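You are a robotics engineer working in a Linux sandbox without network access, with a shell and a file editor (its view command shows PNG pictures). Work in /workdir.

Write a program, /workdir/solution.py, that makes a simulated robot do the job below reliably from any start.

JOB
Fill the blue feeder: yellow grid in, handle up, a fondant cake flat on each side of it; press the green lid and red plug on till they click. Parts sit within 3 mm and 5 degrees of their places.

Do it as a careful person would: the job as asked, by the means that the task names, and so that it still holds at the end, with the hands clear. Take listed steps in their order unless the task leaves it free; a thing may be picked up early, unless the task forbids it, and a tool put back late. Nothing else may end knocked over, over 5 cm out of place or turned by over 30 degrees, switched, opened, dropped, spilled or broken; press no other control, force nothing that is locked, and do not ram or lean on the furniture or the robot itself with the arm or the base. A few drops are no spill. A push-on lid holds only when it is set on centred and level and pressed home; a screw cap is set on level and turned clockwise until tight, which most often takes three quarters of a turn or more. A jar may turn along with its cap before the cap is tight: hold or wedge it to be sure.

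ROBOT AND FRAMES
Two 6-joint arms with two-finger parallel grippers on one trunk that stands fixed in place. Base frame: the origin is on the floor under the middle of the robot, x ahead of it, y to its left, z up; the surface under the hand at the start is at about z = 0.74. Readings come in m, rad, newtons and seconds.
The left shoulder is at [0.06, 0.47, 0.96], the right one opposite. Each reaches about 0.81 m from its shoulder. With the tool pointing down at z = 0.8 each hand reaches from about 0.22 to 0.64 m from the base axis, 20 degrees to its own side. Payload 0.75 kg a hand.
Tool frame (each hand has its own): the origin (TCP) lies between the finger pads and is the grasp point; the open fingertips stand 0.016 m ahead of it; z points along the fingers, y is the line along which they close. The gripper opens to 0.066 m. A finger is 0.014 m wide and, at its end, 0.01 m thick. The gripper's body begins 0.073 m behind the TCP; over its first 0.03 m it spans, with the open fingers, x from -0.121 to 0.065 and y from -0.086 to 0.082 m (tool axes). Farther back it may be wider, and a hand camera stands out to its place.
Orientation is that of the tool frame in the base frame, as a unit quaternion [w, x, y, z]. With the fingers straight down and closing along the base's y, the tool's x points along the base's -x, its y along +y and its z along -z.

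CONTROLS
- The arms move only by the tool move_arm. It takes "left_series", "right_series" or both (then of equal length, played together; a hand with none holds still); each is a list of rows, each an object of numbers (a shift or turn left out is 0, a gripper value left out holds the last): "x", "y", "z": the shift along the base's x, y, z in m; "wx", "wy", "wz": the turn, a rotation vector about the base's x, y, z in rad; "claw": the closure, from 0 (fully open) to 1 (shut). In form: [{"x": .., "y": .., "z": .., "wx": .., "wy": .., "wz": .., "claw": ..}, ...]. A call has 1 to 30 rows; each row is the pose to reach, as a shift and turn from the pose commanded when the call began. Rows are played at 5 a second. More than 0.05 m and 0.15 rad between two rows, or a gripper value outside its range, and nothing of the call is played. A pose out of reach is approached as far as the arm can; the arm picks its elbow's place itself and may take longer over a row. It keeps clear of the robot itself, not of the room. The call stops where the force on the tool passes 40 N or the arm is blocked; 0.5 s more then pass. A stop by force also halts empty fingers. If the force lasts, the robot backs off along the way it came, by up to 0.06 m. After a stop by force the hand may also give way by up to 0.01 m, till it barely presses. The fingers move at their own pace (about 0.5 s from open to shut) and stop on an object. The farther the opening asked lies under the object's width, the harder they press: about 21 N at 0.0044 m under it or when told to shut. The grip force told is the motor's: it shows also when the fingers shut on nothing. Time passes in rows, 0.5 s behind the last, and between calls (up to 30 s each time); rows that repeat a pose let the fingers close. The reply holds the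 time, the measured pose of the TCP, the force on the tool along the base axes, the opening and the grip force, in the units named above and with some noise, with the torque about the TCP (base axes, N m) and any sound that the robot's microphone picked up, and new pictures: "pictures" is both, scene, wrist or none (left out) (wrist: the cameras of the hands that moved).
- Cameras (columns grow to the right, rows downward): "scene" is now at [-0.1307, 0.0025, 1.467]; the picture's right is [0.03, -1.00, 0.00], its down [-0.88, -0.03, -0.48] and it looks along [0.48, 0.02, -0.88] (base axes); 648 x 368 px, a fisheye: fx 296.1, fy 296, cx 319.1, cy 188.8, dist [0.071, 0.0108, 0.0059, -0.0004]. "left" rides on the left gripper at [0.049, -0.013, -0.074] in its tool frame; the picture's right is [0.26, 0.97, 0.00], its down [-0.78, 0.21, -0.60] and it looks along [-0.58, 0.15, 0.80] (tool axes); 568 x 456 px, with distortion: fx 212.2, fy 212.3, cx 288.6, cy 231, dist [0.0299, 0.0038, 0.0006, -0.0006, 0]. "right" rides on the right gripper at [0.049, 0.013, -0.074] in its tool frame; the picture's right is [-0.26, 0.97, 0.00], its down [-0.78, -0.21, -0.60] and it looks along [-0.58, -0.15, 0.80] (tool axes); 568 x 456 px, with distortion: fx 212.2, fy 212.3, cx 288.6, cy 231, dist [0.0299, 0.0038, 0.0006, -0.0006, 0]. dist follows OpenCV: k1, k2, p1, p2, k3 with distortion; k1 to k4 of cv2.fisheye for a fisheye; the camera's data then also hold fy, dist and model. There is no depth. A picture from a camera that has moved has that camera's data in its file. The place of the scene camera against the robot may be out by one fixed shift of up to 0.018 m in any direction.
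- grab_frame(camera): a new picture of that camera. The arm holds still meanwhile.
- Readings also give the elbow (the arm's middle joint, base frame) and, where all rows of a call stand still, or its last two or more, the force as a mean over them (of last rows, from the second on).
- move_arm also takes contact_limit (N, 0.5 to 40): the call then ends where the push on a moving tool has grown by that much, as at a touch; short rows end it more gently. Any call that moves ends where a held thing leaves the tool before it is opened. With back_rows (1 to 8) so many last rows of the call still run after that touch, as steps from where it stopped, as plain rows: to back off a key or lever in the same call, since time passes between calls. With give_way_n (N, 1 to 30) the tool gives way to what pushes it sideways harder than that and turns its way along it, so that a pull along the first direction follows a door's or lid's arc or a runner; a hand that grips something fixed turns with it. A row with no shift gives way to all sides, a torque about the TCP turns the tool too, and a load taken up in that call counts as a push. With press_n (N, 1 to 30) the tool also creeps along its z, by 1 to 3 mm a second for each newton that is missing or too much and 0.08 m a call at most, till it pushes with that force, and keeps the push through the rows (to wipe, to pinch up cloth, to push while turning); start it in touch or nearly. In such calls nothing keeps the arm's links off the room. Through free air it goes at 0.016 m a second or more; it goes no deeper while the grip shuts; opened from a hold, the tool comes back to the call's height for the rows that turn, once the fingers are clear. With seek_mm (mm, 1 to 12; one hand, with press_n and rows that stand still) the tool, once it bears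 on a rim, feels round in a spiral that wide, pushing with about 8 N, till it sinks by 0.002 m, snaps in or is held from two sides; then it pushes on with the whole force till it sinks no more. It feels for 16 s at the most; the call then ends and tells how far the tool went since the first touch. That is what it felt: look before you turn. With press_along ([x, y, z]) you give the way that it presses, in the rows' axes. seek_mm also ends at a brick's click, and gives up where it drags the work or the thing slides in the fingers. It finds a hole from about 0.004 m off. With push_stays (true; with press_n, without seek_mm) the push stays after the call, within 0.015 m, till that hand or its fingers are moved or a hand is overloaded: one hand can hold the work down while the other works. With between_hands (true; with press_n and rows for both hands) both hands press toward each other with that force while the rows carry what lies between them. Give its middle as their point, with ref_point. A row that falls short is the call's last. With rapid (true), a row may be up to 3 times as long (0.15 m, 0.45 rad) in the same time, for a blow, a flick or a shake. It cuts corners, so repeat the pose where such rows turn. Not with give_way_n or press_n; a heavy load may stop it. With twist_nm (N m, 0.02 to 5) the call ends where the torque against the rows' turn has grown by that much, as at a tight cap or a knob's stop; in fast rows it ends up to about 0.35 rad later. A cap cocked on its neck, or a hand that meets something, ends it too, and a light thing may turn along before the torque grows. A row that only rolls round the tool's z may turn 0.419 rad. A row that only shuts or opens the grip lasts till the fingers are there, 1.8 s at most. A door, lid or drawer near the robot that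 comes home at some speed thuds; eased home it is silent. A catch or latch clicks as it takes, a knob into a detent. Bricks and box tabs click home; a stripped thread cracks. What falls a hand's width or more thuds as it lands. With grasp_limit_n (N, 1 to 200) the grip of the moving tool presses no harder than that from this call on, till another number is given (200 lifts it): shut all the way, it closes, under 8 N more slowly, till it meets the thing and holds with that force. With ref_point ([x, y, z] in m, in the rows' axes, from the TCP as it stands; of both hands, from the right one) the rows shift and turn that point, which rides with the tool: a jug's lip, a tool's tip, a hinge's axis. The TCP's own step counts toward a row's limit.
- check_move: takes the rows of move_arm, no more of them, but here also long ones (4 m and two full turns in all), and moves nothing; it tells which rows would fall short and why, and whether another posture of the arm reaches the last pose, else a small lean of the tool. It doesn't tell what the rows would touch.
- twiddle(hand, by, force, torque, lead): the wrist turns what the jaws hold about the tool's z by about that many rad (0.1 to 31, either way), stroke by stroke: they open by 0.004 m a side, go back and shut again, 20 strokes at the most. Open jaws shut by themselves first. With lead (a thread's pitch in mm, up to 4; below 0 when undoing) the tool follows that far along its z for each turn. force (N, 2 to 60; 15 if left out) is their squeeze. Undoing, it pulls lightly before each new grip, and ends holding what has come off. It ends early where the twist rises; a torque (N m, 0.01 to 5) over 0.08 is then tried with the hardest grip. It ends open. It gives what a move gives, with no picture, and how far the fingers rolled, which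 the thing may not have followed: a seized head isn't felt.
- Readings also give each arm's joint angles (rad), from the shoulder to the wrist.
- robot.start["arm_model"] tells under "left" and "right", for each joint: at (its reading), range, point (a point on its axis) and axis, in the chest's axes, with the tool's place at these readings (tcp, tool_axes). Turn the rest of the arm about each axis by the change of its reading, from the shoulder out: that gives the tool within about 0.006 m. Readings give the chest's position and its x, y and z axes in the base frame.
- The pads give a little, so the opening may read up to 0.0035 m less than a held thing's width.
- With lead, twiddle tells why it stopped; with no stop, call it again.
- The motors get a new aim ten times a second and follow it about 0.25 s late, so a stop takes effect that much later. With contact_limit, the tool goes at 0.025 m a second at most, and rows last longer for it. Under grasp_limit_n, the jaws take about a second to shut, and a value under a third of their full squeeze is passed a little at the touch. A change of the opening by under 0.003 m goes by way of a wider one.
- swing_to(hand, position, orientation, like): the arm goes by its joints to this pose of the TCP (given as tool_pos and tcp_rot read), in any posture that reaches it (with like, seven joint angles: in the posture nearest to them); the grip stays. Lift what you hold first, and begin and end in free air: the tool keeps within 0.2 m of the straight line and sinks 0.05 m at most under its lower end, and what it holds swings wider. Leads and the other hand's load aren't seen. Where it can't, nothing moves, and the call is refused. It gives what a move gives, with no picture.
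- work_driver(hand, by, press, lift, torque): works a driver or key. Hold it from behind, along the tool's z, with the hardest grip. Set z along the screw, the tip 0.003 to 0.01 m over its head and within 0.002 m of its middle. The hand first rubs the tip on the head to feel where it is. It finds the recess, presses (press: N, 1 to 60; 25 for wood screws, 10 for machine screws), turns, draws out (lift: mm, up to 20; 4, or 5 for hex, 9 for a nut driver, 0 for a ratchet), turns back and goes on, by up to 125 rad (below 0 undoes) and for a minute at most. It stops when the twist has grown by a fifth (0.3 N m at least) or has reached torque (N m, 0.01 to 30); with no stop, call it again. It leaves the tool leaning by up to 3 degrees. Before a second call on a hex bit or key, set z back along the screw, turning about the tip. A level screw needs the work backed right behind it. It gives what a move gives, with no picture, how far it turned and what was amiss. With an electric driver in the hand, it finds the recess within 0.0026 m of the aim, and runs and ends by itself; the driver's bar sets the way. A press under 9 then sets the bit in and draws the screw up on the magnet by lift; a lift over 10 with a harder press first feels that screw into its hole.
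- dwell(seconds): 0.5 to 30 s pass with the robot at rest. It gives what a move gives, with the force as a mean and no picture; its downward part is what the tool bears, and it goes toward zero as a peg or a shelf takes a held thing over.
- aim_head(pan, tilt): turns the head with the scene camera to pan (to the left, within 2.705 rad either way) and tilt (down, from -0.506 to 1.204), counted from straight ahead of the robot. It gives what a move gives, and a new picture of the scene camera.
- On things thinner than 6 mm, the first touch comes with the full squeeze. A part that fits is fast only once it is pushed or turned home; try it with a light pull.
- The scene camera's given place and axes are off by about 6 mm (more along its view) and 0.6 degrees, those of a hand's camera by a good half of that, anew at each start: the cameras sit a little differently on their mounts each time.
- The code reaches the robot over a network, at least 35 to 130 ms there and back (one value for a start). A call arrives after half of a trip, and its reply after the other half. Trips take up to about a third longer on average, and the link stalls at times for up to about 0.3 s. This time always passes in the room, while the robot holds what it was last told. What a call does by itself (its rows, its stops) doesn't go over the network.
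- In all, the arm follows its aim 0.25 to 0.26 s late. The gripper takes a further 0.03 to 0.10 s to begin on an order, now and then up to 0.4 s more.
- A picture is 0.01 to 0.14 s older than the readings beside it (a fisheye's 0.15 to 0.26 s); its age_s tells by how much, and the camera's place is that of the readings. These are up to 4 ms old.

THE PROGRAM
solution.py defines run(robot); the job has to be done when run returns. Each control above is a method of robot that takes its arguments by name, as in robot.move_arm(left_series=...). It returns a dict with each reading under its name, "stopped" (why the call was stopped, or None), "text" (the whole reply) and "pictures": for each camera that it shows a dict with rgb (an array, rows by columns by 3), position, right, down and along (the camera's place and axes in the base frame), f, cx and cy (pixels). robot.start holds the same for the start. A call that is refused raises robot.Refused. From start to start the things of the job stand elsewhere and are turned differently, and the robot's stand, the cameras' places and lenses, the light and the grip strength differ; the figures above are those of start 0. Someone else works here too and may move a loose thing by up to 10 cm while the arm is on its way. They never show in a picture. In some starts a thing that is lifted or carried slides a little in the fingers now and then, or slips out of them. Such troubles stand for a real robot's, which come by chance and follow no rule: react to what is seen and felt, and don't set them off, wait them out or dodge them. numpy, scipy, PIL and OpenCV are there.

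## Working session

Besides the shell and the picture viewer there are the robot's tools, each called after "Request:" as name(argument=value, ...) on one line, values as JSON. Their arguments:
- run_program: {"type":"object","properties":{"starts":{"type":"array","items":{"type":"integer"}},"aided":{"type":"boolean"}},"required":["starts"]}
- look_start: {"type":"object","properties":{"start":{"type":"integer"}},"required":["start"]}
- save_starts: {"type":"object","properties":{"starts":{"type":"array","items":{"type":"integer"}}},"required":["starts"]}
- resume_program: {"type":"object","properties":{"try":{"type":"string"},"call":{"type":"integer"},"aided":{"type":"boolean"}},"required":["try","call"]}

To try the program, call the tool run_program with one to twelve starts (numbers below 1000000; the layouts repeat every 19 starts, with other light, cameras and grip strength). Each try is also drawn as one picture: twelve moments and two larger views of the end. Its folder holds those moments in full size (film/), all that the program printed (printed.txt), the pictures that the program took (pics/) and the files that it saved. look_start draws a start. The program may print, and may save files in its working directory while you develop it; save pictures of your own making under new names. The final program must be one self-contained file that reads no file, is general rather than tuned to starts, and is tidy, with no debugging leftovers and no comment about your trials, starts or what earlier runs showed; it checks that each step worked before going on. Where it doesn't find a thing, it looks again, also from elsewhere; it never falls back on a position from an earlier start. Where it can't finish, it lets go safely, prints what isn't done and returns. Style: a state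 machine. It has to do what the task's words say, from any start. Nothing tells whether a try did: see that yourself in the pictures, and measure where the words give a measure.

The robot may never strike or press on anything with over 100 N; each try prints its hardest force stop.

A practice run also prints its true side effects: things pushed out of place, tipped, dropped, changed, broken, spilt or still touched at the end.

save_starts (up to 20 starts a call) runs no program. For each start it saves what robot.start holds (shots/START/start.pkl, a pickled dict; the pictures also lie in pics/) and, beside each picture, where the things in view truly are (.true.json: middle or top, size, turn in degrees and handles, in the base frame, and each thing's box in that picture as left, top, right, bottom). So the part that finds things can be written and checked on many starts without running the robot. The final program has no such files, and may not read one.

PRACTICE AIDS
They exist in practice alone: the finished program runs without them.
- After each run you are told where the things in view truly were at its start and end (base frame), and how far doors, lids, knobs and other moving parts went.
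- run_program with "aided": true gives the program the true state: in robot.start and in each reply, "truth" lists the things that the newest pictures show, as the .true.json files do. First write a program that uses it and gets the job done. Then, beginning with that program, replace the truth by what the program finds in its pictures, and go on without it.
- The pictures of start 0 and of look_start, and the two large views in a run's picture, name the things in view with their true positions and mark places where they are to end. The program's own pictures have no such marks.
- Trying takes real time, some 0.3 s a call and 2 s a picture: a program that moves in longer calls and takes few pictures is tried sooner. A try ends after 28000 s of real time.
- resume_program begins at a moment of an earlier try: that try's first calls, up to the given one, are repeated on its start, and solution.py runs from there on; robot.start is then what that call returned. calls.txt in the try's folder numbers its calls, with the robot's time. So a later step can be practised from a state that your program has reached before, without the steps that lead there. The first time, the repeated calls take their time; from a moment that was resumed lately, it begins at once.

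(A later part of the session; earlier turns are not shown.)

```bash
cd /workdir; cat dev/x3.py dev/xlib.py dev/lib.py dev/calls.py dev/ov.py; ls runs; cat runs/009_start22/trace.txt | cut -c1-220 | head -250
```

```text
def run(robot):
    robot=Recorder(robot)
    rig=Rig(robot); rng=np.random.default_rng(1)
    np.set_printoptions(precision=1,formatter={'float':'{:5.1f}'.format},linewidth=200)
    try:
      for side,P in (('left',pose((0.40,-0.08,0.87),hand_rotation(-np.pi/2,25*DEG))),('right',pose((0.33,0.05,0.86),hand_rotation(np.pi/2,-10*DEG)))):
        rig.park(other(side)); arm=rig.arms[side]; B=rig.belief
        rig.follow(side,[rig.joints_for(side,raised(P,0.05))])
        for trial in range(4):
            want=nudged(P,np.r_[rng.uniform(-5,5,2)*MM,0,rng.uniform(-1,1,3)*DEG])
            rig.glide(side,raised(want,0.04)); rig.glide(side,raised(want,0.02))
            trace(side,'glide',difference(B.place(side),raised(want,0.02))*1e3,'play',arm.play*1e3)
            ways=np.sign(arm.play)
            for h in (17,14,14,14,11,8,5,2,0,0,0):
                hand=B.place(side); down=max(0,hand[2,3]-want[2,3]-h*MM); down*=down>0.7*MM
                ch=rig.joints_for(side,raised(hand,-down))-arm.joints
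                J=np.array([difference(B.hand_at(side,arm.joints+np.eye(6)[j]*1e-4),hand)/1e-4 for j in (3,4,5)]).T
                e=difference(want,hand)[[0,1,5]]
                ch[3:]+=np.linalg.solve(J[[0,1,5]],e)*0.9
                new=np.where(np.abs(ch)>1.2e-3,np.sign(ch),ways)
                aim=arm.joints+arm.play+ch+(new-ways)*PLAY*0.6; ways=new
                rig._command(side,[aim])
                trace(side,h,difference(B.place(side),raised(want,h*MM))*1e3,'ch',ch*1e3,'play',arm.play*1e3)
        rig.rise(side,0.08)
    finally:
        open('trace.txt','w').write('\n'.join(LINES)+'\n')
import pickle, numpy as np, cv2
from scipy.spatial.transform import Rotation as Rot
def qmat(q): return Rot.from_quat([q[1],q[2],q[3],q[0]]).as_matrix()
def rv(v): return Rot.from_rotvec(v).as_matrix()
DOWN=np.diag([-1.,1,-1])
def orient(yaw,tilt):
    # yaw: heading that the camera looks along; tilt: fingers lean forward along that heading
    return rv([0,0,np.radians(yaw)])@rv([0,-np.radians(tilt),0])@DOWN
class X:
    def __init__(s,robot):
        s.r=robot; s.last=robot.start; s.log=[('start',{},robot.start,None)]
        s.cmd={h:[np.array(s.last[h+'_tool_pos']),qmat(s.last[h+'_tcp_rot'])] for h in('left','right')}
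    def rec(s,name,kw,rep):
        s.last=rep if 'left_tool_pos' in rep else s.last
        s.log.append((name,kw,rep,{h:[c[0].copy(),c[1].copy()] for h,c in s.cmd.items()}))
        return rep
    def pose(s,h): return np.array(s.last[h+'_tool_pos']),qmat(s.last[h+'_tcp_rot'])
    def go(s,h,p,R=None,claw=None,step=0.03,hold=1,**kw):
        p0,R0=s.cmd[h]
        if R is None: R=R0
        d=np.array(p)-p0; w=Rot.from_matrix(R@R0.T).as_rotvec()
        n=int(max(1,np.ceil(np.linalg.norm(d)/step),np.ceil(np.linalg.norm(w)/0.12)))
        if n+hold>30:
            s.go(h,p0+d/2,rv(w/2)@R0,claw,step,0); return s.go(h,p,R,claw,step,hold,**kw)
        rows=[]
        for i in list(range(1,n+1))+[n]*hold:
            a=i/n
            row=dict(zip(['x','y','z','wx','wy','wz'],map(float,np.r_[d*a,w*a])))
            if claw is not None: row['claw']=claw
            rows.append(row)
        rep=s.r.move_arm(**{h+'_series':rows},**kw)
        s.cmd[h]=[np.array(p,float),R]
        s.rec('move',dict(h=h,**kw),rep)
        pm,Rm=s.pose(h)
        print(len(s.log)-1,h,'cmd',np.round(p,4),'err',np.round((pm-p)*1000,1),np.round(np.degrees(Rot.from_matrix(Rm@R.T).as_rotvec()),2),'F',rep[h+'_contact_force'],'w',rep[h+'_width'],rep['stopped'])
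        return rep
    def frame(s,c):
        return s.rec('frame',dict(c=c),s.r.grab_frame(camera=c))
    def save(s):
        pickle.dump(s.log,open('log.pkl','wb'))
import sys,pickle,json,time,glob
for f in ('p1_geom','p2_shapes','p2b_parts','p3_view','p4_search','p5_arm','p6_belief','p7_plan'): exec(compile(open(f'/workdir/dev/{f}.py').read(),f,'exec'))
sys.path.insert(0,"/workdir/dev"); from mont import *
np.set_printoptions(precision=2,suppress=True,linewidth=200)
TN={'fondant feeder':FEEDER,'bee grid':GRID,'feeder lid':LID,'vent plug':PLUG,'fondant cake':'cake'}
def draw(view,bodies,s=2,g=.8):
    im=cv2.resize((255*(view.rgb/255)**g).astype(np.uint8),None,fx=s,fy=s,interpolation=cv2.INTER_CUBIC)
    for i in range(len(bodies)):
        try: pts,px,n,k=expected_edges(view,bodies,i)
        except Exception: continue
        for p,kk in zip(px,k): cv2.circle(im,tuple(np.round(((p+.5)*s-.5)*8).astype(int)),7,[(255,0,255),(0,255,255),(255,0,0)][kk],-1,cv2.LINE_AA,3)
    return im
def restore(log,i,j=None):
    """belief as after look i (arms read from call j)"""
    arms={h:Arm(h,log[0][2]) for h in SIDES}; B=Belief(arms)
    for a in arms.values(): a.read(log[i if j is None else j][2])
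    B.values,B.parents,B.mounts,B.cov=pickle.loads(log[i][3]['belief'])
    return B
def show(d): return '[' + ' '.join('%.1f' % v for v in np.r_[d[:3] / MM, d[3:] / DEG]) + ']'
exec(open('/workdir/dev/lib.py').read())
# usage: calls.py run side a-b,...
log=pickle.load(open(f'runs/{sys.argv[1]}/log.pkl','rb')); side={'l':'left','r':'right'}[sys.argv[2]]
for rg in sys.argv[3].split(','):
  a,b=map(int,(rg+'-'+rg).split('-')[:2])
  for i in range(a,b+1):
    name,kw,rep,ex=log[i]; rows=kw.get(side+'_series',[])
    last={k:round(v*(1e3 if k!='claw' else 1),2 if k=='claw' else 0) for k,v in rows[-1].items()} if rows else ''
    print(i,len(rows),' '.join(f'{k}{v:g}' for k,v in dict(last).items()),{k:v for k,v in kw.items() if 'series' not in k} or '','|',rep[side+'_tool_pos'],rep[side+'_contact_force'],rep[side+'_width'],rep['t'])
    if rep.get('truth') and rep.get('pictures'):
        T={(t['name'],tuple(t['centre'])):t for t in rep['truth'] if t['name'] in TN}
        print('      ','; '.join(f"{TN[t['name']][:4]} {[round(c*1e3) for c in t['centre']]} {t.get('yaw')}"+(f" tilt {t['tilt']}" if t.get('tilt') else '') for t in T.values()))
exec(open('/workdir/dev/lib.py').read())
# usage: ov.py run calls(comma) [cams] [crop px] [scale]
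log=pickle.load(open(f'runs/{sys.argv[1]}/log.pkl','rb'))
cams=sys.argv[3] if len(sys.argv)>3 else 'lrs'
ims=[]
for i in map(int,sys.argv[2].split(',')):
    name,kw,rep,ex=log[i]
    for c,p in (rep.get('pictures') or {}).items():
        if c[0] not in cams: continue
        v=View(p); b=ex.get('bodies',{}).get(c,[]); bodies=[(SHAPES[n],q) for n,q in b]
        s=4 if c=='scene' else 1.5
        if 'raw' in sys.argv: bodies=[]
        im=draw(v,bodies,s)
        pts=[v.project(q[:3,3]) for n,q in b if n==ex['names'][0]]
        cx,cy=(pts[0]*s if pts else np.array(im.shape[1::-1])/2)
        W,H=620,520
        x0=int(np.clip(cx-W/2,0,im.shape[1]-W)); y0=int(np.clip(cy-H/2,0,im.shape[0]-H))
        ims.append(lab(im[y0:y0+H,x0:x0+W],f'{i}{c}'))
montage(ims,'my/a.png',3)
002_start1
003_start0
004_start0
004_start11
005_start0
006_start0
007_start0
008_start0
009_start20
009_start21
009_start22
010_start0
011_start20
012_start20
013_start20
014_start20
015_start20
  0 mount right True
  0 mount left True
  0 == survey 
  4 known ['feeder', 'lid', 'grid', 'first cake', 'second cake', 'plug']
  4 == choose 
  4 plan grid left 15.7 tilt 25
  4 == approach grid
  8    see l:grid 0.98/317/6
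  8 == reach grid
 10    hops 1.5 [-1.4 0.6 0.3 0.1 0.0 0.1]
 11    see l:grid 0.96/418/1
 13    see l:grid 0.88/349/1
 13    grip error [-1.6 1.7 -0.4 0.3 0.5 0.3]
 13 == grasp grid
 14    width 0.003
 16    see l:grid 0.93/339/1
 16    in hand [-2.7 -0.4 0.4 0.5 -0.4 0.0]
 16 == carry grid
 18    see l:feed 0.88/39/1  r:feed 0.79/234/6  s:feed 0.93/236/5
 21    see l:grid 0.97/343/4  l:feed 0.20/18/-1  r:grid 0.92/157/14  r:feed 0.74/191/2  s:grid 0.34/50/-1  s:feed 0.83/84/1
 21    offset [-3.2 -8.7 75.3 -2.3 1.1 -0.8] in hand [-2.1 -0.3 0.2 0.5 -0.4 -0.0]
 21 == align grid
 29    hops 1.2 1.4 1.1 1.7 0.9 1.3 0.4 [0.0 -0.4 -0.2 0.1 0.1 -0.1]
 30    see l:grid 0.92/349/0  l:feed 0.03/16/-1  r:grid 0.93/149/4  r:feed 0.73/166/16  s:grid 0.44/72/-1  s:feed 0.81/75/3
 30    offset [3.0 0.1 56.8 0.1 -0.1 -0.3] in hand [-2.1 -0.3 0.1 0.5 -0.4 -0.1]
 34    hops 1.0 2.3 1.2 0.6 [0.6 -0.1 -0.4 -0.3 0.1 0.0]
 35    see l:grid 0.95/354/0  l:feed 0.07/15/-1  r:grid 0.91/145/2  r:feed 0.73/191/3  s:grid 0.50/83/2  s:feed 0.82/72/2
 35    offset [0.1 1.0 53.9 0.1 -0.3 -0.2] in hand [-2.1 -0.3 0.1 0.5 -0.4 -0.1]
 39    hops 1.5 1.9 0.7 0.7 [0.6 -0.1 2.1 0.1 -0.0 -0.0]
 40    see l:grid 0.94/350/0  l:feed 0.24/21/-1  r:grid 0.85/137/2  r:feed 0.66/157/246  s:grid 0.47/78/-1  s:feed 0.85/81/1
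 40    offset [6.4 4.3 57.2 0.2 -0.0 -0.2] in hand [-2.1 -0.3 0.1 0.5 -0.4 -0.1]
 49    hops 3.8 1.4 1.6 1.1 1.0 1.2 3.7 0.7 [0.2 -0.6 1.7 -0.1 -0.3 0.1]
 50    see l:grid 0.94/353/0  l:feed 0.07/22/-1  r:grid 0.90/145/1  r:feed 0.66/182/1  s:grid 0.53/88/2  s:feed 0.85/74/0
 50    offset [0.0 0.4 56.1 0.2 -0.1 0.0] in hand [-2.1 -0.3 0.1 0.5 -0.4 -0.1]
 50 == lower grid
 52    see l:grid 0.87/297/0  l:feed 0.69/157/1  r:grid 0.84/44/0  r:feed 0.85/220/3  s:grid 0.65/54/1  s:feed 0.87/106/4
 52    offset [-0.9 0.0 40.1 0.1 -0.2 0.1] in hand [-2.2 -0.3 0.2 0.6 -0.5 -0.1]
 54    see l:grid 0.91/229/1  l:feed 0.73/96/1  r:grid 0.84/56/0  r:feed 0.87/234/4  s:grid 0.47/26/-1  s:feed 0.93/161/7
 54    offset [-0.0 -0.4 1.6 0.0 -0.0 0.2] in hand [-2.0 -0.3 0.1 0.6 0.2 -0.2]
 54 == release grid
 56 == check grid
 57    see l:feed 0.79/169/1  l:grid 0.88/322/2  r:feed 0.81/258/5  r:grid 0.86/74/3  s:feed 0.83/143/5  s:grid 0.23/39/-1
 57 FINAL offset grid [-0.2 -0.2 1.5 -0.1 0.2 0.2]
 57 == choose grid
 57 plan first cake left 6.3 tilt 20
 57 == approach first cake
 61    see l:firs 0.93/94/3
 61 == reach first cake
 64    hops 3.1 0.5 [-0.3 -0.0 -0.2 0.1 0.2 -0.3]
 65    see l:firs 0.85/97/1
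 67    see l:firs 0.87/97/1
 67    grip error [-0.2 0.2 1.1 -0.1 -0.1 -0.3]
 67 == grasp first cake
 68    width 0.0416
 70    see l:firs 0.79/68/0
 70    in hand [0.2 -0.1 0.6 0.2 0.0 -0.2]
 70 == carry first cake
 73    see l:feed 0.90/43/1  r:feed 0.90/247/3  s:feed 0.88/172/3
 76    see l:firs 0.80/87/0  l:feed 0.63/135/2  r:firs 0.90/89/6  r:feed 0.91/212/2  s:firs 0.55/59/1  s:feed 0.88/131/1
 76    offset [-3.0 0.7 65.6 0.3 3.2 0.1] in hand [0.2 -0.3 0.4 0.3 0.8 -0.3]
 76 == align first cake
 79    hops 5.1 2.1 1.1 [1.0 0.5 0.7 0.1 -0.2 0.2]
 80    see l:firs 0.89/93/1  l:feed 0.46/77/-1  r:firs 0.88/82/8  r:feed 0.92/207/1  s:firs 0.72/67/2  s:feed 0.86/123/1
 80    offset [-0.4 0.8 52.9 0.2 0.0 0.1] in hand [0.2 -0.3 0.4 0.4 0.8 -0.2]
 80 == lower_cake first cake
 84    hops 1.2 1.4 0.7 [-0.5 -0.5 0.9 -0.0 0.1 -0.2]
 85    see l:firs 0.83/93/5  l:feed 0.61/82/9  r:firs 0.76/59/5  r:feed 0.95/228/89  s:firs 0.66/26/0  s:feed 0.87/107/1
 85    offset [2.9 0.4 23.3 -0.1 0.1 0.1] in hand [0.1 -0.3 0.5 0.4 0.6 -0.3]
 87    hops 1.9 0.6 [-0.6 -0.1 0.2 0.0 0.1 0.0]
 88    see l:firs 0.82/82/4  l:feed 0.22/24/-1  r:firs 0.83/64/3  r:feed 0.96/234/12  s:firs 0.79/26/0  s:feed 0.87/105/1
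 88    offset [1.9 -1.1 23.8 -0.1 -0.1 0.2] in hand [0.1 -0.3 0.5 0.4 0.5 -0.3]
 90    hops 0.8 0.6 [-0.5 -0.2 -0.4 0.1 -0.1 0.1]
 91    see l:firs 0.68/75/2  l:feed 0.37/59/-1  r:firs 0.79/65/2  r:feed 0.97/239/21  s:firs 0.72/22/-1  s:feed 0.88/106/3
 91    offset [0.9 -0.7 22.6 0.0 0.0 0.2] in hand [0.0 -0.3 0.5 0.5 0.4 -0.4]
 92    hops 0.4 [0.2 -0.2 1.2 -0.0 0.1 0.2]
 93    see l:firs 0.81/94/2  l:feed 0.49/66/-1  r:firs 0.81/65/3  r:feed 0.97/237/15  s:firs 0.62/19/-1  s:feed 0.82/103/4
 93    offset [0.8 -0.3 24.3 -0.1 0.0 0.2] in hand [0.1 -0.3 0.4 0.5 0.5 -0.4]
 95    see l:firs 0.68/78/2  l:feed 0.61/91/11  r:firs 0.85/67/4  r:feed 0.96/249/6  s:firs 0.76/27/1  s:feed 0.84/101/2
 95    offset [2.8 1.6 16.4 0.1 -0.2 0.3] in hand [0.0 -0.4 0.4 0.5 0.4 -0.4]
 99    hops 4.5 1.0 0.3 [0.3 -0.1 -0.8 0.1 0.0 -0.0]
100    see l:firs 0.78/86/6  l:feed 0.55/77/8  r:firs 0.76/63/12  r:feed 0.96/247/102  s:firs 0.64/25/-1  s:feed 0.87/107/1
100    offset [2.8 3.0 22.7 -0.1 0.3 0.9] in hand [-0.0 -0.4 0.4 0.5 0.3 -0.3]
102    hops 1.4 0.4 [-0.1 -0.4 -0.4 0.0 0.1 0.1]
103    see l:firs 0.80/72/2  l:feed 0.56/75/5  r:firs 0.71/57/17  r:feed 0.96/251/106  s:firs 0.62/24/-1  s:feed 0.85/105/1
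103    offset [2.4 1.1 21.9 -0.0 0.2 0.6] in hand [-0.1 -0.4 0.4 0.5 0.3 -0.3]
106    hops 1.4 0.9 0.7 [0.3 -0.6 0.3 -0.3 0.1 0.1]
107    see l:firs 0.80/69/1  l:feed 0.25/33/-1  r:firs 0.86/67/4  r:feed 0.97/253/3  s:firs 0.62/26/0  s:feed 0.75/98/1
107    offset [2.1 -0.9 23.3 -0.1 -0.3 -0.0] in hand [-0.1 -0.4 0.4 0.5 0.3 -0.3]
109    hops 1.0 0.6 [0.3 -0.5 0.8 0.1 0.0 -0.1]
110    see l:firs 0.71/75/2  l:feed 0.55/78/14  r:firs 0.79/65/15  r:feed 0.96/249/79  s:firs 0.52/20/-1  s:feed 0.80/111/1
110    offset [1.0 0.9 23.9 0.1 0.4 0.3] in hand [-0.1 -0.4 0.5 0.5 0.3 -0.3]
113    hops 1.9 1.0 0.6 [0.5 -0.1 -0.3 0.2 0.1 0.1]
114    see l:firs 0.76/68/1  l:feed 0.65/89/23  r:firs 0.88/65/3  r:feed 0.95/250/13  s:firs 0.59/23/-1  s:feed 0.76/122/0
114    offset [3.8 -0.0 23.7 -0.2 -0.1 -0.1] in hand [-0.1 -0.4 0.5 0.5 0.3 -0.3]
114 TROUBLE the first cake won't line up with its place
114 == recover first cake
116    see l:firs 0.91/102/0
116 == carry first cake
118    see l:feed 0.76/80/3  r:feed 0.97/260/1  s:feed 0.72/133/4
120    see l:firs 0.88/100/0  l:feed 0.51/133/6  r:firs 0.83/55/7  r:feed 0.97/234/2  s:firs 0.55/75/3  s:feed 0.70/120/1
120    offset [-1.9 -0.3 75.8 0.1 -0.1 -0.3] in hand [-0.0 -0.5 0.2 0.5 -0.3 -0.1]
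120 == align first cake
123    hops 3.6 1.0 [0.9 0.5 0.3 0.1 0.0 -0.1]
124    see l:firs 0.74/81/10  l:feed 0.43/77/-1  r:firs 0.68/83/6  r:feed 0.96/222/1  s:firs 0.64/65/2  s:feed 0.76/114/1
124    offset [-1.4 1.3 52.1 -0.2 0.5 0.3] in hand [0.2 -0.3 0.3 0.4 0.3 -0.4]
124 == lower_cake first cake
133    hops 2.8 2.1 1.5 1.2 1.8 1.7 1.0 0.8 [-0.7 0.2 2.0 -0.2 -0.1 0.0]
134    see l:firs 0.79/69/1  l:feed 0.57/79/32  r:firs 0.51/53/2  r:feed 0.95/198/84  s:firs 0.51/34/0  s:feed 0.76/105/1
134    offset [2.6 0.1 25.5 0.2 -0.2 -0.9] in hand [0.1 -0.3 0.4 0.4 0.2 -0.4]
137    hops 1.4 1.8 0.3 [-0.2 -0.3 0.4 0.1 0.1 -0.0]
138    see l:firs 0.87/86/2  l:feed 0.76/89/18  r:firs 0.65/52/8  r:feed 0.98/232/50  s:firs 0.40/20/-1  s:feed 0.79/113/2
138    offset [8.1 0.6 24.3 -0.2 -0.4 0.4] in hand [0.3 -0.3 0.3 0.4 0.0 -0.4]
142    hops 3.9 1.9 0.6 [0.6 -0.3 1.5 0.2 0.2 -0.0]
143    see l:firs 0.74/78/0  l:feed 0.74/97/19  r:firs 0.51/58/13  r:feed 0.97/188/71  s:firs 0.42/26/-1  s:feed 0.73/122/1
143    offset [8.8 2.9 25.3 -0.2 -0.1 -0.8] in hand [0.3 -0.3 0.2 0.5 0.0 -0.4]
146    hops 1.7 0.7 [0.3 0.3 2.0 0.3 -0.1 0.1]
147    see l:firs 0.72/82/1  l:feed 0.73/100/30  r:firs 0.57/54/4  r:feed 0.98/229/27  s:firs 0.69/37/5  s:feed 0.77/120/3
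147    offset [2.4 1.5 25.4 -0.1 1.0 1.3] in hand [0.2 -0.3 0.3 0.5 0.1 -0.4]
151    hops 1.1 1.3 1.4 0.6 [0.4 -0.5 0.3 0.0 -0.1 0.0]
152    see l:firs 0.83/90/2  l:feed 0.73/90/45  r:firs 0.43/48/-1  r:feed 0.97/243/1  s:firs 0.68/27/0  s:feed 0.78/118/1
152    offset [4.4 1.0 24.2 0.1 -0.0 0.0] in hand [0.2 -0.3 0.3 0.5 0.0 -0.3]
152 TROUBLE the first cake won't line up with its place
152 == recover first cake
154    see l:firs 0.88/102/0
154 == carry first cake
156    see l:feed 0.75/89/3  r:feed 0.97/257/1  s:feed 0.62/111/2
158    see l:firs 0.87/98/0  l:feed 0.57/94/2  r:firs 0.84/40/2  r:feed 0.97/226/2  s:firs 0.74/81/2  s:feed 0.76/142/1
158    offset [1.2 -0.7 79.7 -0.1 -0.7 -0.4] in hand [-0.0 -0.4 0.3 0.3 -0.3 -0.1]
158 == align first cake
162    hops 2.3 2.1 1.8 [-0.3 -1.8 -0.7 -0.2 -0.1 0.0]
163    see l:firs 0.86/97/0  l:feed 0.59/113/2  r:firs 0.62/81/7  r:feed 0.96/213/0  s:firs 0.47/53/-1  s:feed 0.82/143/0
163    offset [1.4 -0.6 51.4 -0.0 -0.0 0.1] in hand [0.0 -0.3 0.3 0.3 -0.2 -0.3]
163 == lower_cake first cake
167    hops 1.4 1.3 0.4 [-0.4 0.0 1.3 -0.1 0.1 0.1]
168    see l:firs 0.85/87/2  l:feed 0.74/92/53  r:firs 0.76/59/6  r:feed 0.94/227/3  s:firs 0.68/26/3  s:feed 0.80/127/1
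168    offset [4.0 0.4 24.7 -0.2 -0.1 0.2] in hand [0.0 -0.4 0.4 0.5 -0.2 -0.2]
171    hops 0.9 1.8 0.2 [0.1 -0.2 0.3 0.1 0.2 0.0]
172    see l:firs 0.81/88/0  l:feed 0.69/87/45  r:firs 0.69/57/4  r:feed 0.95/232/2  s:firs 0.69/26/2  s:feed 0.74/118/0
172    offset [3.7 0.4 24.1 -0.3 0.1 0.1] in hand [0.0 -0.4 0.5 0.5 -0.2 -0.2]
174    hops 1.9 0.3 [-0.1 -0.3 0.4 -0.0 -0.2 -0.0]
175    see l:firs 0.87/91/0  l:feed 0.78/87/86  r:firs 0.40/44/-1  r:feed 0.98/241/0  s:firs 0.66/25/-1  s:feed 0.78/126/0
175    offset [4.7 0.4 24.1 0.2 -0.1 0.4] in hand [0.0 -0.3 0.5 0.5 -0.2 -0.2]
176    hops 0.5 [-0.5 0.1 0.6 -0.0 -0.1 -0.1]
177    see l:firs 0.89/88/2  l:feed 0.60/85/24  r:firs 0.42/49/-1  r:feed 0.97/243/25  s:firs 0.79/31/3  s:feed 0.76/124/3
177    offset [1.3 -0.3 24.5 0.1 -0.1 0.1] in hand [0.0 -0.3 0.5 0.5 -0.3 -0.2]
178    hops 0.4 [0.3 -0.2 1.1 -0.3 0.1 0.1]
179    see l:firs 0.85/92/0  l:feed 0.71/83/89  r:firs 0.57/52/5  r:feed 0.97/244/2  s:firs 0.76/30/1  s:feed 0.80/125/1
179    offset [3.8 0.7 24.5 -0.0 -0.2 0.4] in hand [0.0 -0.3 0.6 0.5 -0.2 -0.2]
179 TROUBLE the first cake won't line up with its place
179 == recover first cake
181    see l:firs 0.89/99/0
181 == carry first cake
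183    see l:feed 0.74/83/2  r:feed 0.97/254/2  s:feed 0.62/111/0
185    see l:firs 0.89/101/0  l:feed 0.55/96/3  r:firs 0.81/61/8  r:feed 0.97/231/2  s:firs 0.53/62/3  s:feed 0.78/146/0
185    offset [-0.1 -1.1 77.4 0.1 -0.1 -0.2] in hand [-0.0 -0.5 0.2 0.5 -0.0 0.1]
185 == align first cake
187    hops 1.0 [-0.8 -0.5 1.3 -0.1 -0.0 -0.2]
188    see l:firs 0.88/91/0  l:feed 0.58/112/1  r:firs 0.85/79/1  r:feed 0.97/214/1  s:firs 0.58/63/1  s:feed 0.78/142/0
188    offset [0.5 -1.1 53.3 -0.0 -0.1 -0.2] in hand [-0.0 -0.5 0.2 0.5 -0.0 0.0]
188 == lower_cake first cake
191    hops 1.6 0.6 [-0.5 -0.2 -1.5 -0.2 -0.3 -0.0]
192    see l:firs 0.85/85/2  l:feed 0.64/81/31  r:firs 0.55/47/4  r:feed 0.96/227/2  s:firs 0.75/29/1  s:feed 0.74/120/0
192    offset [3.4 0.2 22.1 0.1 -0.2 0.1] in hand [-0.0 -0.5 0.3 0.6 -0.0 0.0]
193    hops 0.3 [0.0 -0.3 1.0 -0.3 0.1 0.0]
194    see l:firs 0.84/85/1  l:feed 0.64/84/16  r:firs 0.63/59/5  r:feed 0.97/231/19  s:firs 0.79/30/1  s:feed 0.77/123/4
194    offset [1.9 0.2 24.9 -0.1 -0.4 0.1] in hand [-0.0 -0.5 0.4 0.6 -0.0 -0.0]
198    hops 1.7 1.3 0.9 0.4 [-0.2 -0.2 1.3 -0.0 -0.1 -0.1]
199    see l:firs 0.81/90/1  l:feed 0.65/80/61  r:firs 0.55/54/3  r:feed 0.96/239/2  s:firs 0.45/17/-1  s:feed 0.79/127/0
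199    offset [3.7 1.0 24.8 0.1 0.2 -0.3] in hand [-0.1 -0.4 0.5 0.6 -0.0 -0.0]
203    hops 0.8 1.8 1.1 0.4 [0.3 -0.2 0.0 -0.1 -0.2 0.2]
204    see l:firs 0.83/91/1  l:feed 0.62/75/52  r:firs 0.53/54/3  r:feed 0.94/239/1  s:firs 0.65/25/-1  s:feed 0.80/121/1
204    offset [3.8 1.1 24.0 0.2 -0.1 -0.3] in hand [-0.1 -0.4 0.5 0.6 -0.0 -0.0]
205    hops 0.5 [-0.5 0.3 0.1 -0.1 0.2 -0.0]
206    see l:firs 0.89/96/1  l:feed 0.61/76/32  r:firs 0.48/52/-1  r:feed 0.98/249/2  s:firs 0.64/27/1  s:feed 0.81/122/1
206    offset [2.1 -0.9 23.8 -0.2 -0.1 0.4] in hand [-0.1 -0.4 0.5 0.6 -0.0 -0.0]
206 TROUBLE the first cake won't line up with its place
206 == recover first cake
208    see l:firs 0.88/92/0
208 == set_down first cake
213    hops 3.9 0.9 [0.4 -0.8 0.5 0.1 -0.1 0.0]
216 == choose first cake
216 plan first cake left 1.3 tilt 0
216 == approach first cake
218    see l:firs 0.94/93/1
218 == reach first cake
221    hops 3.4 0.9 [-0.8 -0.2 -1.1 -0.1 0.0 0.3]
222    see l:firs 0.88/87/1
224    see l:firs 0.81/80/1
224    grip error [-0.8 1.2 -0.3 0.1 0.2 0.3]
224 == grasp first cake
225    width 0.0416
227    see l:firs 0.87/65/3
227    in hand [-0.1 0.2 0.1 0.1 -1.5 0.6]
227 == carry first cake
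229    see l:feed 0.84/59/1  r:feed 0.97/231/6  s:feed 0.68/172/2
233    see l:firs 0.73/45/1  l:feed 0.82/105/2  r:firs 0.87/77/3  r:feed 0.97/187/2  s:firs 0.65/87/1  s:feed 0.73/141/0
233    offset [-2.8 -2.9 72.4 -2.7 0.0 0.2] in hand [0.3 0.2 -0.3 -0.0 -0.4 0.3]
233 == align first cake
235    hops 4.5 1.3 [1.2 -0.1 -0.0 -0.1 0.2 0.1]
236    see l:firs 0.65/48/26  l:feed 0.86/104/2  r:firs 0.84/88/1  r:feed 0.96/175/0  s:firs 0.72/84/2  s:feed 0.77/147/0
236    offset [0.6 1.1 51.9 -0.5 -0.7 0.4] in hand [0.6 0.1 -0.7 -0.6 0.2 -0.1]
236 == lower_cake first cake
240    hops 1.3 0.9 0.6 [-0.2 -0.5 -0.5 -0.0 0.2 0.2]
241    see l:firs 0.84/60/2  l:feed 0.87/96/33  r:firs 0.72/60/4  r:feed 0.95/179/2  s:firs 0.76/41/0  s:feed 0.66/111/1
241    offset [4.2 0.1 21.8 -0.2 0.3 0.1] in hand [0.6 0.2 -0.7 -0.6 -0.1 0.0]
242    hops 0.8 [-0.4 0.6 -0.1 0.1 0.2 -0.2]
243    see l:firs 0.84/49/1  l:feed 0.90/111/0  r:firs 0.72/62/4  r:feed 0.96/183/1  s:firs 0.70/37/0  s:feed 0.70/111/0
243    offset [-0.9 -0.5 22.3 -0.3 0.3 -0.3] in hand [0.6 0.2 -0.6 -0.6 -0.3 0.1]
244    hops 0.6 [0.1 -0.4 1.8 -0.1 -0.2 0.1]
245    see l:firs 0.89/61/1  l:feed 0.92/108/89  r:firs 0.79/67/2  r:feed 0.94/191/1  s:firs 0.77/40/0  s:feed 0.66/113/0
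245    offset [3.8 0.4 24.3 0.1 0.0 0.6] in hand [0.6 0.2 -0.6 -0.6 -0.3 0.1]
247    hops 0.8 0.6 [-0.1 0.5 1.7 0.0 -0.3 -0.3]
248    see l:firs 0.86/61/1  l:feed 0.92/123/36  r:firs 0.62/54/2  r:feed 0.94/133/2  s:firs 0.70/39/0  s:feed 0.66/109/0
248    offset [1.7 0.2 24.2 0.3 0.1 0.4] in hand [0.6 0.2 -0.6 -0.6 -0.4 0.1]
251    hops 0.8 1.3 0.7 [-0.5 -0.4 -0.0 -0.2 0.1 0.2]
252    see l:firs 0.84/53/1  l:feed 0.89/119/22  r:firs 0.80/65/3  r:feed 0.93/161/16  s:firs 0.78/42/3  s:feed 0.62/104/6
252    offset [3.0 -0.3 23.0 0.0 -0.4 0.3] in hand [0.6 0.2 -0.6 -0.6 -0.4 0.2]
252 TROUBLE the first cake won't line up with its place
252 == recover first cake
254    see l:firs 0.90/54/0
254 == carry first cake
256    see l:feed 0.85/71/1  r:feed 0.96/276/3  s:feed 0.74/121/3
258    see l:firs 0.83/51/0  l:feed 0.88/92/1  r:firs 0.81/68/9  r:feed 0.97/276/2  s:firs 0.62/84/2  s:feed 0.80/144/2
258    offset [-0.5 -4.1 75.2 -0.8 0.0 0.3] in hand [0.4 0.4 -0.6 -0.4 -0.6 0.4]
258 == align first cake
262    hops 2.9 2.1 0.9 [-0.2 0.2 -2.8 0.3 -0.1 -0.2]
263    see l:firs 0.74/56/1  l:feed 0.90/105/1  r:firs 0.84/84/1  r:feed 0.97/258/1  s:firs 0.80/94/1  s:feed 0.80/145/2
263    offset [-0.1 -0.2 49.0 -0.0 -0.0 -0.1] in hand [0.6 0.4 -0.7 -0.5 -0.4 0.3]
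263 == lower_cake first cake
265    hops 0.7 [0.1 0.6 1.1 -0.0 0.2 0.2]
266    see l:firs 0.83/58/1  l:feed 0.92/113/45  r:firs 0.55/46/3  r:feed 0.97/263/1  s:firs 0.72/42/0  s:feed 0.60/98/0
266    offset [2.4 0.2 22.6 -0.2 0.3 0.7] in hand [0.5 0.4 -0.5 -0.5 -0.5 0.3]
268    hops 1.2 0.6 [-0.5 0.3 1.3 0.1 -0.0 -0.2]
269    see l:firs 0.85/57/1  l:feed 0.92/111/35  r:firs 0.52/48/1  r:feed 0.96/258/0  s:firs 0.78/46/0  s:feed 0.64/107/0
269    offset [2.2 -0.3 23.9 0.0 0.2 0.3] in hand [0.5 0.3 -0.5 -0.5 -0.6 0.3]
272    hops 1.1 1.4 0.2 [-0.1 0.0 0.4 -0.0 0.2 0.2]
273    see l:firs 0.87/56/0  l:feed 0.92/115/32  r:firs 0.61/57/1  r:feed 0.97/269/1  s:firs 0.81/46/1  s:feed 0.66/104/0
273    offset [2.7 -0.1 23.1 -0.3 0.0 0.8] in hand [0.5 0.3 -0.5 -0.5 -0.6 0.3]
274    hops 0.5 [0.2 -0.5 1.2 -0.1 -0.1 0.1]
275    see l:firs 0.83/54/0  l:feed 0.92/112/16  r:firs 0.53/49/2  r:feed 0.97/266/14  s:firs 0.66/26/1  s:feed 0.63/97/4
275    offset [2.0 0.1 24.1 -0.0 -0.2 0.3] in hand [0.5 0.3 -0.5 -0.5 -0.7 0.3]
276    hops 0.4 [0.3 0.0 0.9 -0.1 -0.1 0.2]
277    see l:firs 0.83/55/0  l:feed 0.92/120/30  r:firs 0.62/52/1  r:feed 0.98/268/0  s:firs 0.70/40/1  s:feed 0.67/90/0
277    offset [1.8 0.5 23.4 0.0 -0.0 0.6] in hand [0.5 0.3 -0.4 -0.5 -0.7 0.3]
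277 TROUBLE the first cake won't line up with its place
277 == recover first cake
279    see l:firs 0.69/46/1
279 == carry first cake
281    see l:feed 0.89/66/1  r:feed 0.97/293/2  s:feed 0.72/101/0
283    see l:firs 0.63/44/3  l:feed 0.89/91/2  r:firs 0.85/71/3  r:feed 0.96/255/2  s:firs 0.57/75/0  s:feed 0.85/156/0
```

View /workdir/start0/pics/000_scene.png

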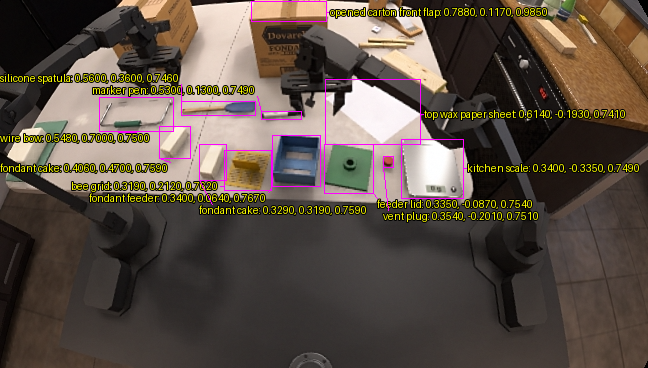

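```bash
cd /workdir; cat runs/009_start22/trace.txt | cut -c1-200 | tail -n +251 | grep -v hops | grep -v "see l:firs" | grep -v "   offset" | head -150; wc -l runs/009_start22/trace.txt; ls runs/009_start22; cat runs/009_start22/printed.txt | head -40
```

```text
283 == align first cake
287 == lower_cake first cake
303 TROUBLE the first cake won't line up with its place
303 == recover first cake
305 == carry first cake
307    see l:feed 0.91/62/1  r:feed 0.97/286/1  s:feed 0.80/108/0
309 == align first cake
313 == lower_cake first cake
339 == release first cake
341 == check first cake
342    see l:feed 0.94/171/6  l:firs 0.64/63/15  r:feed 0.98/285/3  r:firs 0.90/46/1  s:feed 0.72/138/4  s:firs 0.75/50/1
342 FINAL offset first cake [-0.3 5.1 -0.0 -1.0 0.2 0.4]
342 == choose first cake
342 plan second cake left 1.2 tilt 0
342 == approach second cake
347    see l:seco 0.89/88/5
347 == reach second cake
350    see l:seco 0.87/86/2
352    see l:seco 0.76/75/0
352    grip error [-0.6 1.3 0.0 -0.2 0.1 0.2]
352 == grasp second cake
353    width 0.0414
355    see l:seco 0.85/63/3
355    in hand [-0.3 0.1 0.7 0.2 -1.4 0.6]
355 == carry second cake
357    see l:feed 0.88/41/4  r:feed 0.97/305/0  s:feed 0.79/176/3
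361    see l:seco 0.66/57/2  l:feed 0.89/95/1  r:seco 0.69/98/1  r:feed 0.97/261/6  s:seco 0.86/84/0  s:feed 0.64/112/2
361 == align second cake
363    see l:seco 0.74/53/2  l:feed 0.93/81/1  r:seco 0.78/107/4  r:feed 0.94/246/4  s:seco 0.78/71/0  s:feed 0.66/111/1
363 == lower_cake second cake
367    see l:seco 0.86/60/3  l:feed 0.91/101/19  r:seco 0.45/62/-1  r:feed 0.92/245/28  s:seco 0.76/48/0  s:feed 0.62/113/5
371    see l:seco 0.86/63/1  l:feed 0.89/102/25  r:seco 0.41/51/-1  r:feed 0.91/191/38  s:seco 0.69/51/2  s:feed 0.64/109/1
373    see l:seco 0.80/45/1  l:feed 0.90/97/4  r:seco 0.53/58/7  r:feed 0.91/228/65  s:seco 0.69/47/1  s:feed 0.63/114/1
377    see l:seco 0.86/55/0  l:feed 0.91/104/8  r:seco 0.67/80/22  r:feed 0.93/246/62  s:seco 0.63/44/1  s:feed 0.63/109/2
380    see l:seco 0.84/49/1  l:feed 0.90/104/7  r:seco 0.64/73/17  r:feed 0.91/247/93  s:seco 0.58/43/1  s:feed 0.66/104/2
380 TROUBLE the second cake won't line up with its place
380 == recover second cake
382    see l:seco 0.74/66/1
382 == carry second cake
384    see l:feed 0.88/40/20  r:feed 0.91/253/1  s:feed 0.67/118/1
386    see l:seco 0.75/66/1  l:feed 0.87/43/3  r:seco 0.75/87/3  r:feed 0.91/241/3  s:seco 0.76/60/1  s:feed 0.70/109/1
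386 == align second cake
391    see l:seco 0.62/45/0  l:feed 0.93/91/1  r:seco 0.78/97/3  r:feed 0.96/235/1  s:seco 0.70/71/1  s:feed 0.71/104/1
391 == lower_cake second cake
396    see l:seco 0.82/59/1  l:feed 0.93/113/27  r:seco 0.56/73/8  r:feed 0.93/225/41  s:seco 0.58/44/2  s:feed 0.64/102/1
399    see l:seco 0.82/49/1  l:feed 0.92/104/4  r:seco 0.70/85/11  r:feed 0.94/252/50  s:seco 0.68/53/2  s:feed 0.64/102/1
402    see l:seco 0.78/51/1  l:feed 0.92/101/1  r:seco 0.61/76/7  r:feed 0.91/230/47  s:seco 0.71/49/1  s:feed 0.67/107/1
409    see l:seco 0.80/53/2  l:feed 0.93/93/15  r:seco 0.54/68/13  r:feed 0.82/169/48  s:seco 0.62/49/5  s:feed 0.64/101/1
415    see l:seco 0.70/45/1  l:feed 0.93/88/22  r:seco 0.80/85/23  r:feed 0.81/98/100  s:seco 0.40/39/-1  s:feed 0.63/108/1
415 TROUBLE the second cake won't line up with its place
415 == recover second cake
417    see l:seco 0.74/65/1
417 == carry second cake
419    see l:feed 0.86/33/25  r:feed 0.89/174/17  s:feed 0.77/120/1
421    see l:seco 0.66/58/0  l:feed 0.93/77/4  r:seco 0.80/79/4  r:feed 0.90/175/7  s:seco 0.86/89/2  s:feed 0.67/105/1
421 == align second cake
424    see l:seco 0.60/43/0  l:feed 0.93/81/1  r:seco 0.66/75/3  r:feed 0.87/150/2  s:seco 0.74/85/1  s:feed 0.68/102/0
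424 == lower_cake second cake
428    see l:seco 0.68/46/1  l:feed 0.93/86/9  r:seco 0.64/71/5  r:feed 0.93/167/19  s:seco 0.70/52/3  s:feed 0.65/111/3
432    see l:seco 0.75/54/1  l:feed 0.93/89/46  r:seco 0.66/71/3  r:feed 0.90/155/4  s:seco 0.76/58/1  s:feed 0.68/132/2
434    see l:seco 0.80/57/0  l:feed 0.92/97/2  r:seco 0.66/72/2  r:feed 0.91/159/4  s:seco 0.76/53/0  s:feed 0.68/133/2
436    see l:seco 0.73/41/1  l:feed 0.93/103/1  r:seco 0.91/76/1  r:feed 0.92/157/2  s:seco 0.81/44/0  s:feed 0.65/133/1
436 == release second cake
438 == check second cake
439    see l:feed 0.95/106/2  l:seco 0.75/59/8  r:feed 0.95/185/9  r:seco 0.87/71/1  s:feed 0.59/104/1  s:seco 0.76/23/-1
439 FINAL offset second cake [-0.2 -4.1 0.0 0.5 -0.2 0.4]
439 == choose second cake
439 plan lid right 3.0 tilt 20
439 == approach lid
444    see r:lid 0.91/181/5
444 == reach lid
448    see r:lid 0.05/10/-1  r!:lid 0.05/10/-1
448 TROUBLE the lid isn't where it was
448 == recover lid
449 == choose lid
450    searched left missing ['lid']
450    searched right missing []
450 plan lid right 3.4 tilt 20
450 == approach lid
452    see r:lid 0.91/186/5
452 == reach lid
455    see r:lid 0.93/159/2
457    see r:lid 0.93/152/2
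457    grip error [3.2 -0.7 1.5 0.1 -0.2 0.0]
461    see r:lid 0.93/166/0
463    see r:lid 0.91/139/1
463    grip error [-1.1 -1.4 -1.7 -0.0 0.5 -0.1]
463 == grasp lid
464    width 0.0367
466    see r:lid 0.92/138/0
466    in hand [0.7 0.3 -2.5 -0.2 0.1 0.2]
466 == carry lid
471    see r:feed -  l:feed 0.95/255/3  s:feed 0.62/107/0
474    see r:lid 0.64/103/6  r:feed -  l:lid 0.88/254/6  l:feed 0.88/175/2  s:lid 0.88/137/2  s:feed 0.87/95/0
474 == align lid
479    see r:lid 0.62/107/1  r:feed -  l:lid 0.93/295/1  l:feed 0.94/150/1  s:lid 0.88/133/4  s:feed 0.84/66/0
479 == lower lid
481    see r:lid 0.64/106/1  r:feed -  l:lid 0.96/293/1  l:feed 0.95/131/0  s:lid 0.89/134/3  s:feed 0.80/57/0
481 == press lid
482    TEXT heard: snap
482    press 19 [-5.7, -11.3, 19.3] [0.3737, 0.0765, 0.8128] None
482 == release lid
484 TROUBLE the right arm fell short
484 == recover lid
484 == choose lid
484 plan lid left 0.0 tilt 0
484 == approach lid
491    see l:lid 0.90/193/0
491 == reach lid
494    see l:lid 0.82/149/2
496    see l:lid 0.80/140/1
496    grip error [-1.8 0.9 -0.7 -0.2 0.5 -0.2]
496 == grasp lid
497    width 0.0352
499    see l:lid 0.71/125/1
499    in hand [1.1 -0.4 -0.9 0.7 0.4 -0.3]
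499 == carry lid
503    see l:feed -  r:feed 0.49/72/-1  s:feed 0.39/48/-1  l!:feed -  r!:feed 0.52/73/13  s!:feed 0.54/28/10
505    see l:lid 0.76/131/0  l:feed -  r:lid 0.96/211/96  r:feed 0.33/60/-1  s:lid 0.85/125/10  s:feed 0.73/54/47
505 == align lid
510    see l:lid 0.75/134/40  l:feed -  r:lid 0.96/253/26  r:feed 0.21/63/-1  s:lid 0.91/176/4  s:feed 0.71/20/-1  l!:feed -  r!:feed 0.84/30/73  s!:feed 0.64/53/35
513    see l:lid 0.76/134/1  l:feed -  r:lid 0.96/247/2  r:feed 0.49/69/-1  s:lid 0.86/120/4  s:feed 0.85/41/9
515    see l:lid 0.76/134/1  l:feed -  r:lid 0.95/225/1  r:feed 0.43/61/-1  s:lid 0.91/173/4  s:feed 0.30/25/-1  l!:feed 0.00/0/-1  r!:feed 0.83/30/51  s!:feed 0.54/50/39
517    see l:lid 0.77/129/0  l:feed -  r:lid 0.85/163/1  r:feed 0.28/47/-1  s:lid 0.96/176/3  s:feed 0.35/38/-1  l!:feed -  r!:feed 0.81/27/47  s!:feed 0.46/47/-1
525    see l:lid 0.77/131/1  l:feed -  r:lid 0.96/221/0  r:feed 0.43/65/-1  s:lid 0.83/118/3  s:feed 0.81/38/7
525 TROUBLE the lid won't line up with its place
525 == recover lid
527    see l:lid 0.74/130/0
527 == carry lid
529    see l:feed -  r:feed 0.06/15/-1  s:feed 0.03/5/-1  l!:feed -  r!:feed 0.03/18/-1  s!:feed 0.68/49/172
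531    see l:lid 0.76/135/0  l:feed -  r:lid 0.93/200/1  r:feed 0.07/19/-1  s:lid 0.78/123/2  s:feed 0.69/51/65
531 == align lid
536    see l:lid 0.77/141/0  l:feed -  r:lid 0.93/237/2  r:feed 0.53/32/20  s:lid 0.82/121/1  s:feed 0.83/53/15
541    see l:lid 0.80/135/0  l:feed -  r:lid 0.92/289/1  r:feed 0.48/64/-1  s:lid 0.85/128/1  s:feed 0.65/20/-1  l!:feed 0.00/0/-1  r!:feed 0.86/35/60  s!:feed 0.28/25/-1
545    see l:lid 0.79/137/0  l:feed -  r:lid 0.93/302/1  r:feed 0.45/68/-1  s:lid 0.88/137/2  s:feed 0.79/35/5
550    see l:lid 0.78/136/0  l:feed -  r:lid 0.89/290/0  r:feed 0.44/63/-1  s:lid 0.87/127/1  s:feed 0.83/54/12
553    see l:lid 0.80/132/1  l:feed -  r:lid 0.93/288/2  r:feed 0.44/57/-1  s:lid 0.88/150/2  s:feed 0.81/43/10
553 == lower lid
555    see l:lid 0.85/143/0  l:feed 0.00/0/-1  r:lid 0.94/225/3  r:feed 0.96/146/5  s:lid 0.87/143/2  s:feed 0.86/62/5
555 == press lid
556    press 19 [0.1, 0.2, 14.2] [0.4099, 0.1031, 0.8176] None
557    press 24 [-2.3, 1.5, 18.9] [0.4103, 0.1028, 0.8175] None
558    press 30 [-4.1, 3.7, 25.8] [0.412, 0.1012, 0.8171] None
558 TROUBLE the lid didn't click
558 == recover lid
559 TROUBLE the left arm fell short
559 == recover lid
561    see l:lid 0.81/136/0
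561 == carry lid
563    see l:feed -  r:feed 0.03/7/-1  s:feed 0.00/0/-1  l!:feed -  r!:feed 0.02/5/-1  s!:feed 0.05/11/-1
587 runs/009_start22/trace.txt
calls.txt
film
film.png
log.pkl
pics
printed.txt
solution.py
trace.txt
lower_cake: the first cake won't line up with its place
lower_cake: the first cake won't line up with its place
lower_cake: the first cake won't line up with its place
lower_cake: the first cake won't line up with its place
lower_cake: the first cake won't line up with its place
lower_cake: the first cake won't line up with its place
lower_cake: the first cake won't line up with its place
lower_cake: the second cake won't line up with its place
lower_cake: the second cake won't line up with its place
reach: the lid isn't where it was
release: the right arm fell short
align: the lid won't line up with its place
press: the lid didn't click
recover: the left arm fell short
carry: the feeder isn't where it was
choose: the feeder is nowhere to be seen
choose: the feeder is nowhere to be seen
choose: the feeder is nowhere to be seen
choose: the feeder is nowhere to be seen
Not done: lid, plug
 grid [-0.2 -0.2 1.5 -0.1 0.2 0.2];  first cake [-0.3 5.1 -0.0 -1.0 0.2 0.4];  second cake [-0.2 -4.1 0.0 0.5 -0.2 0.4]
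```

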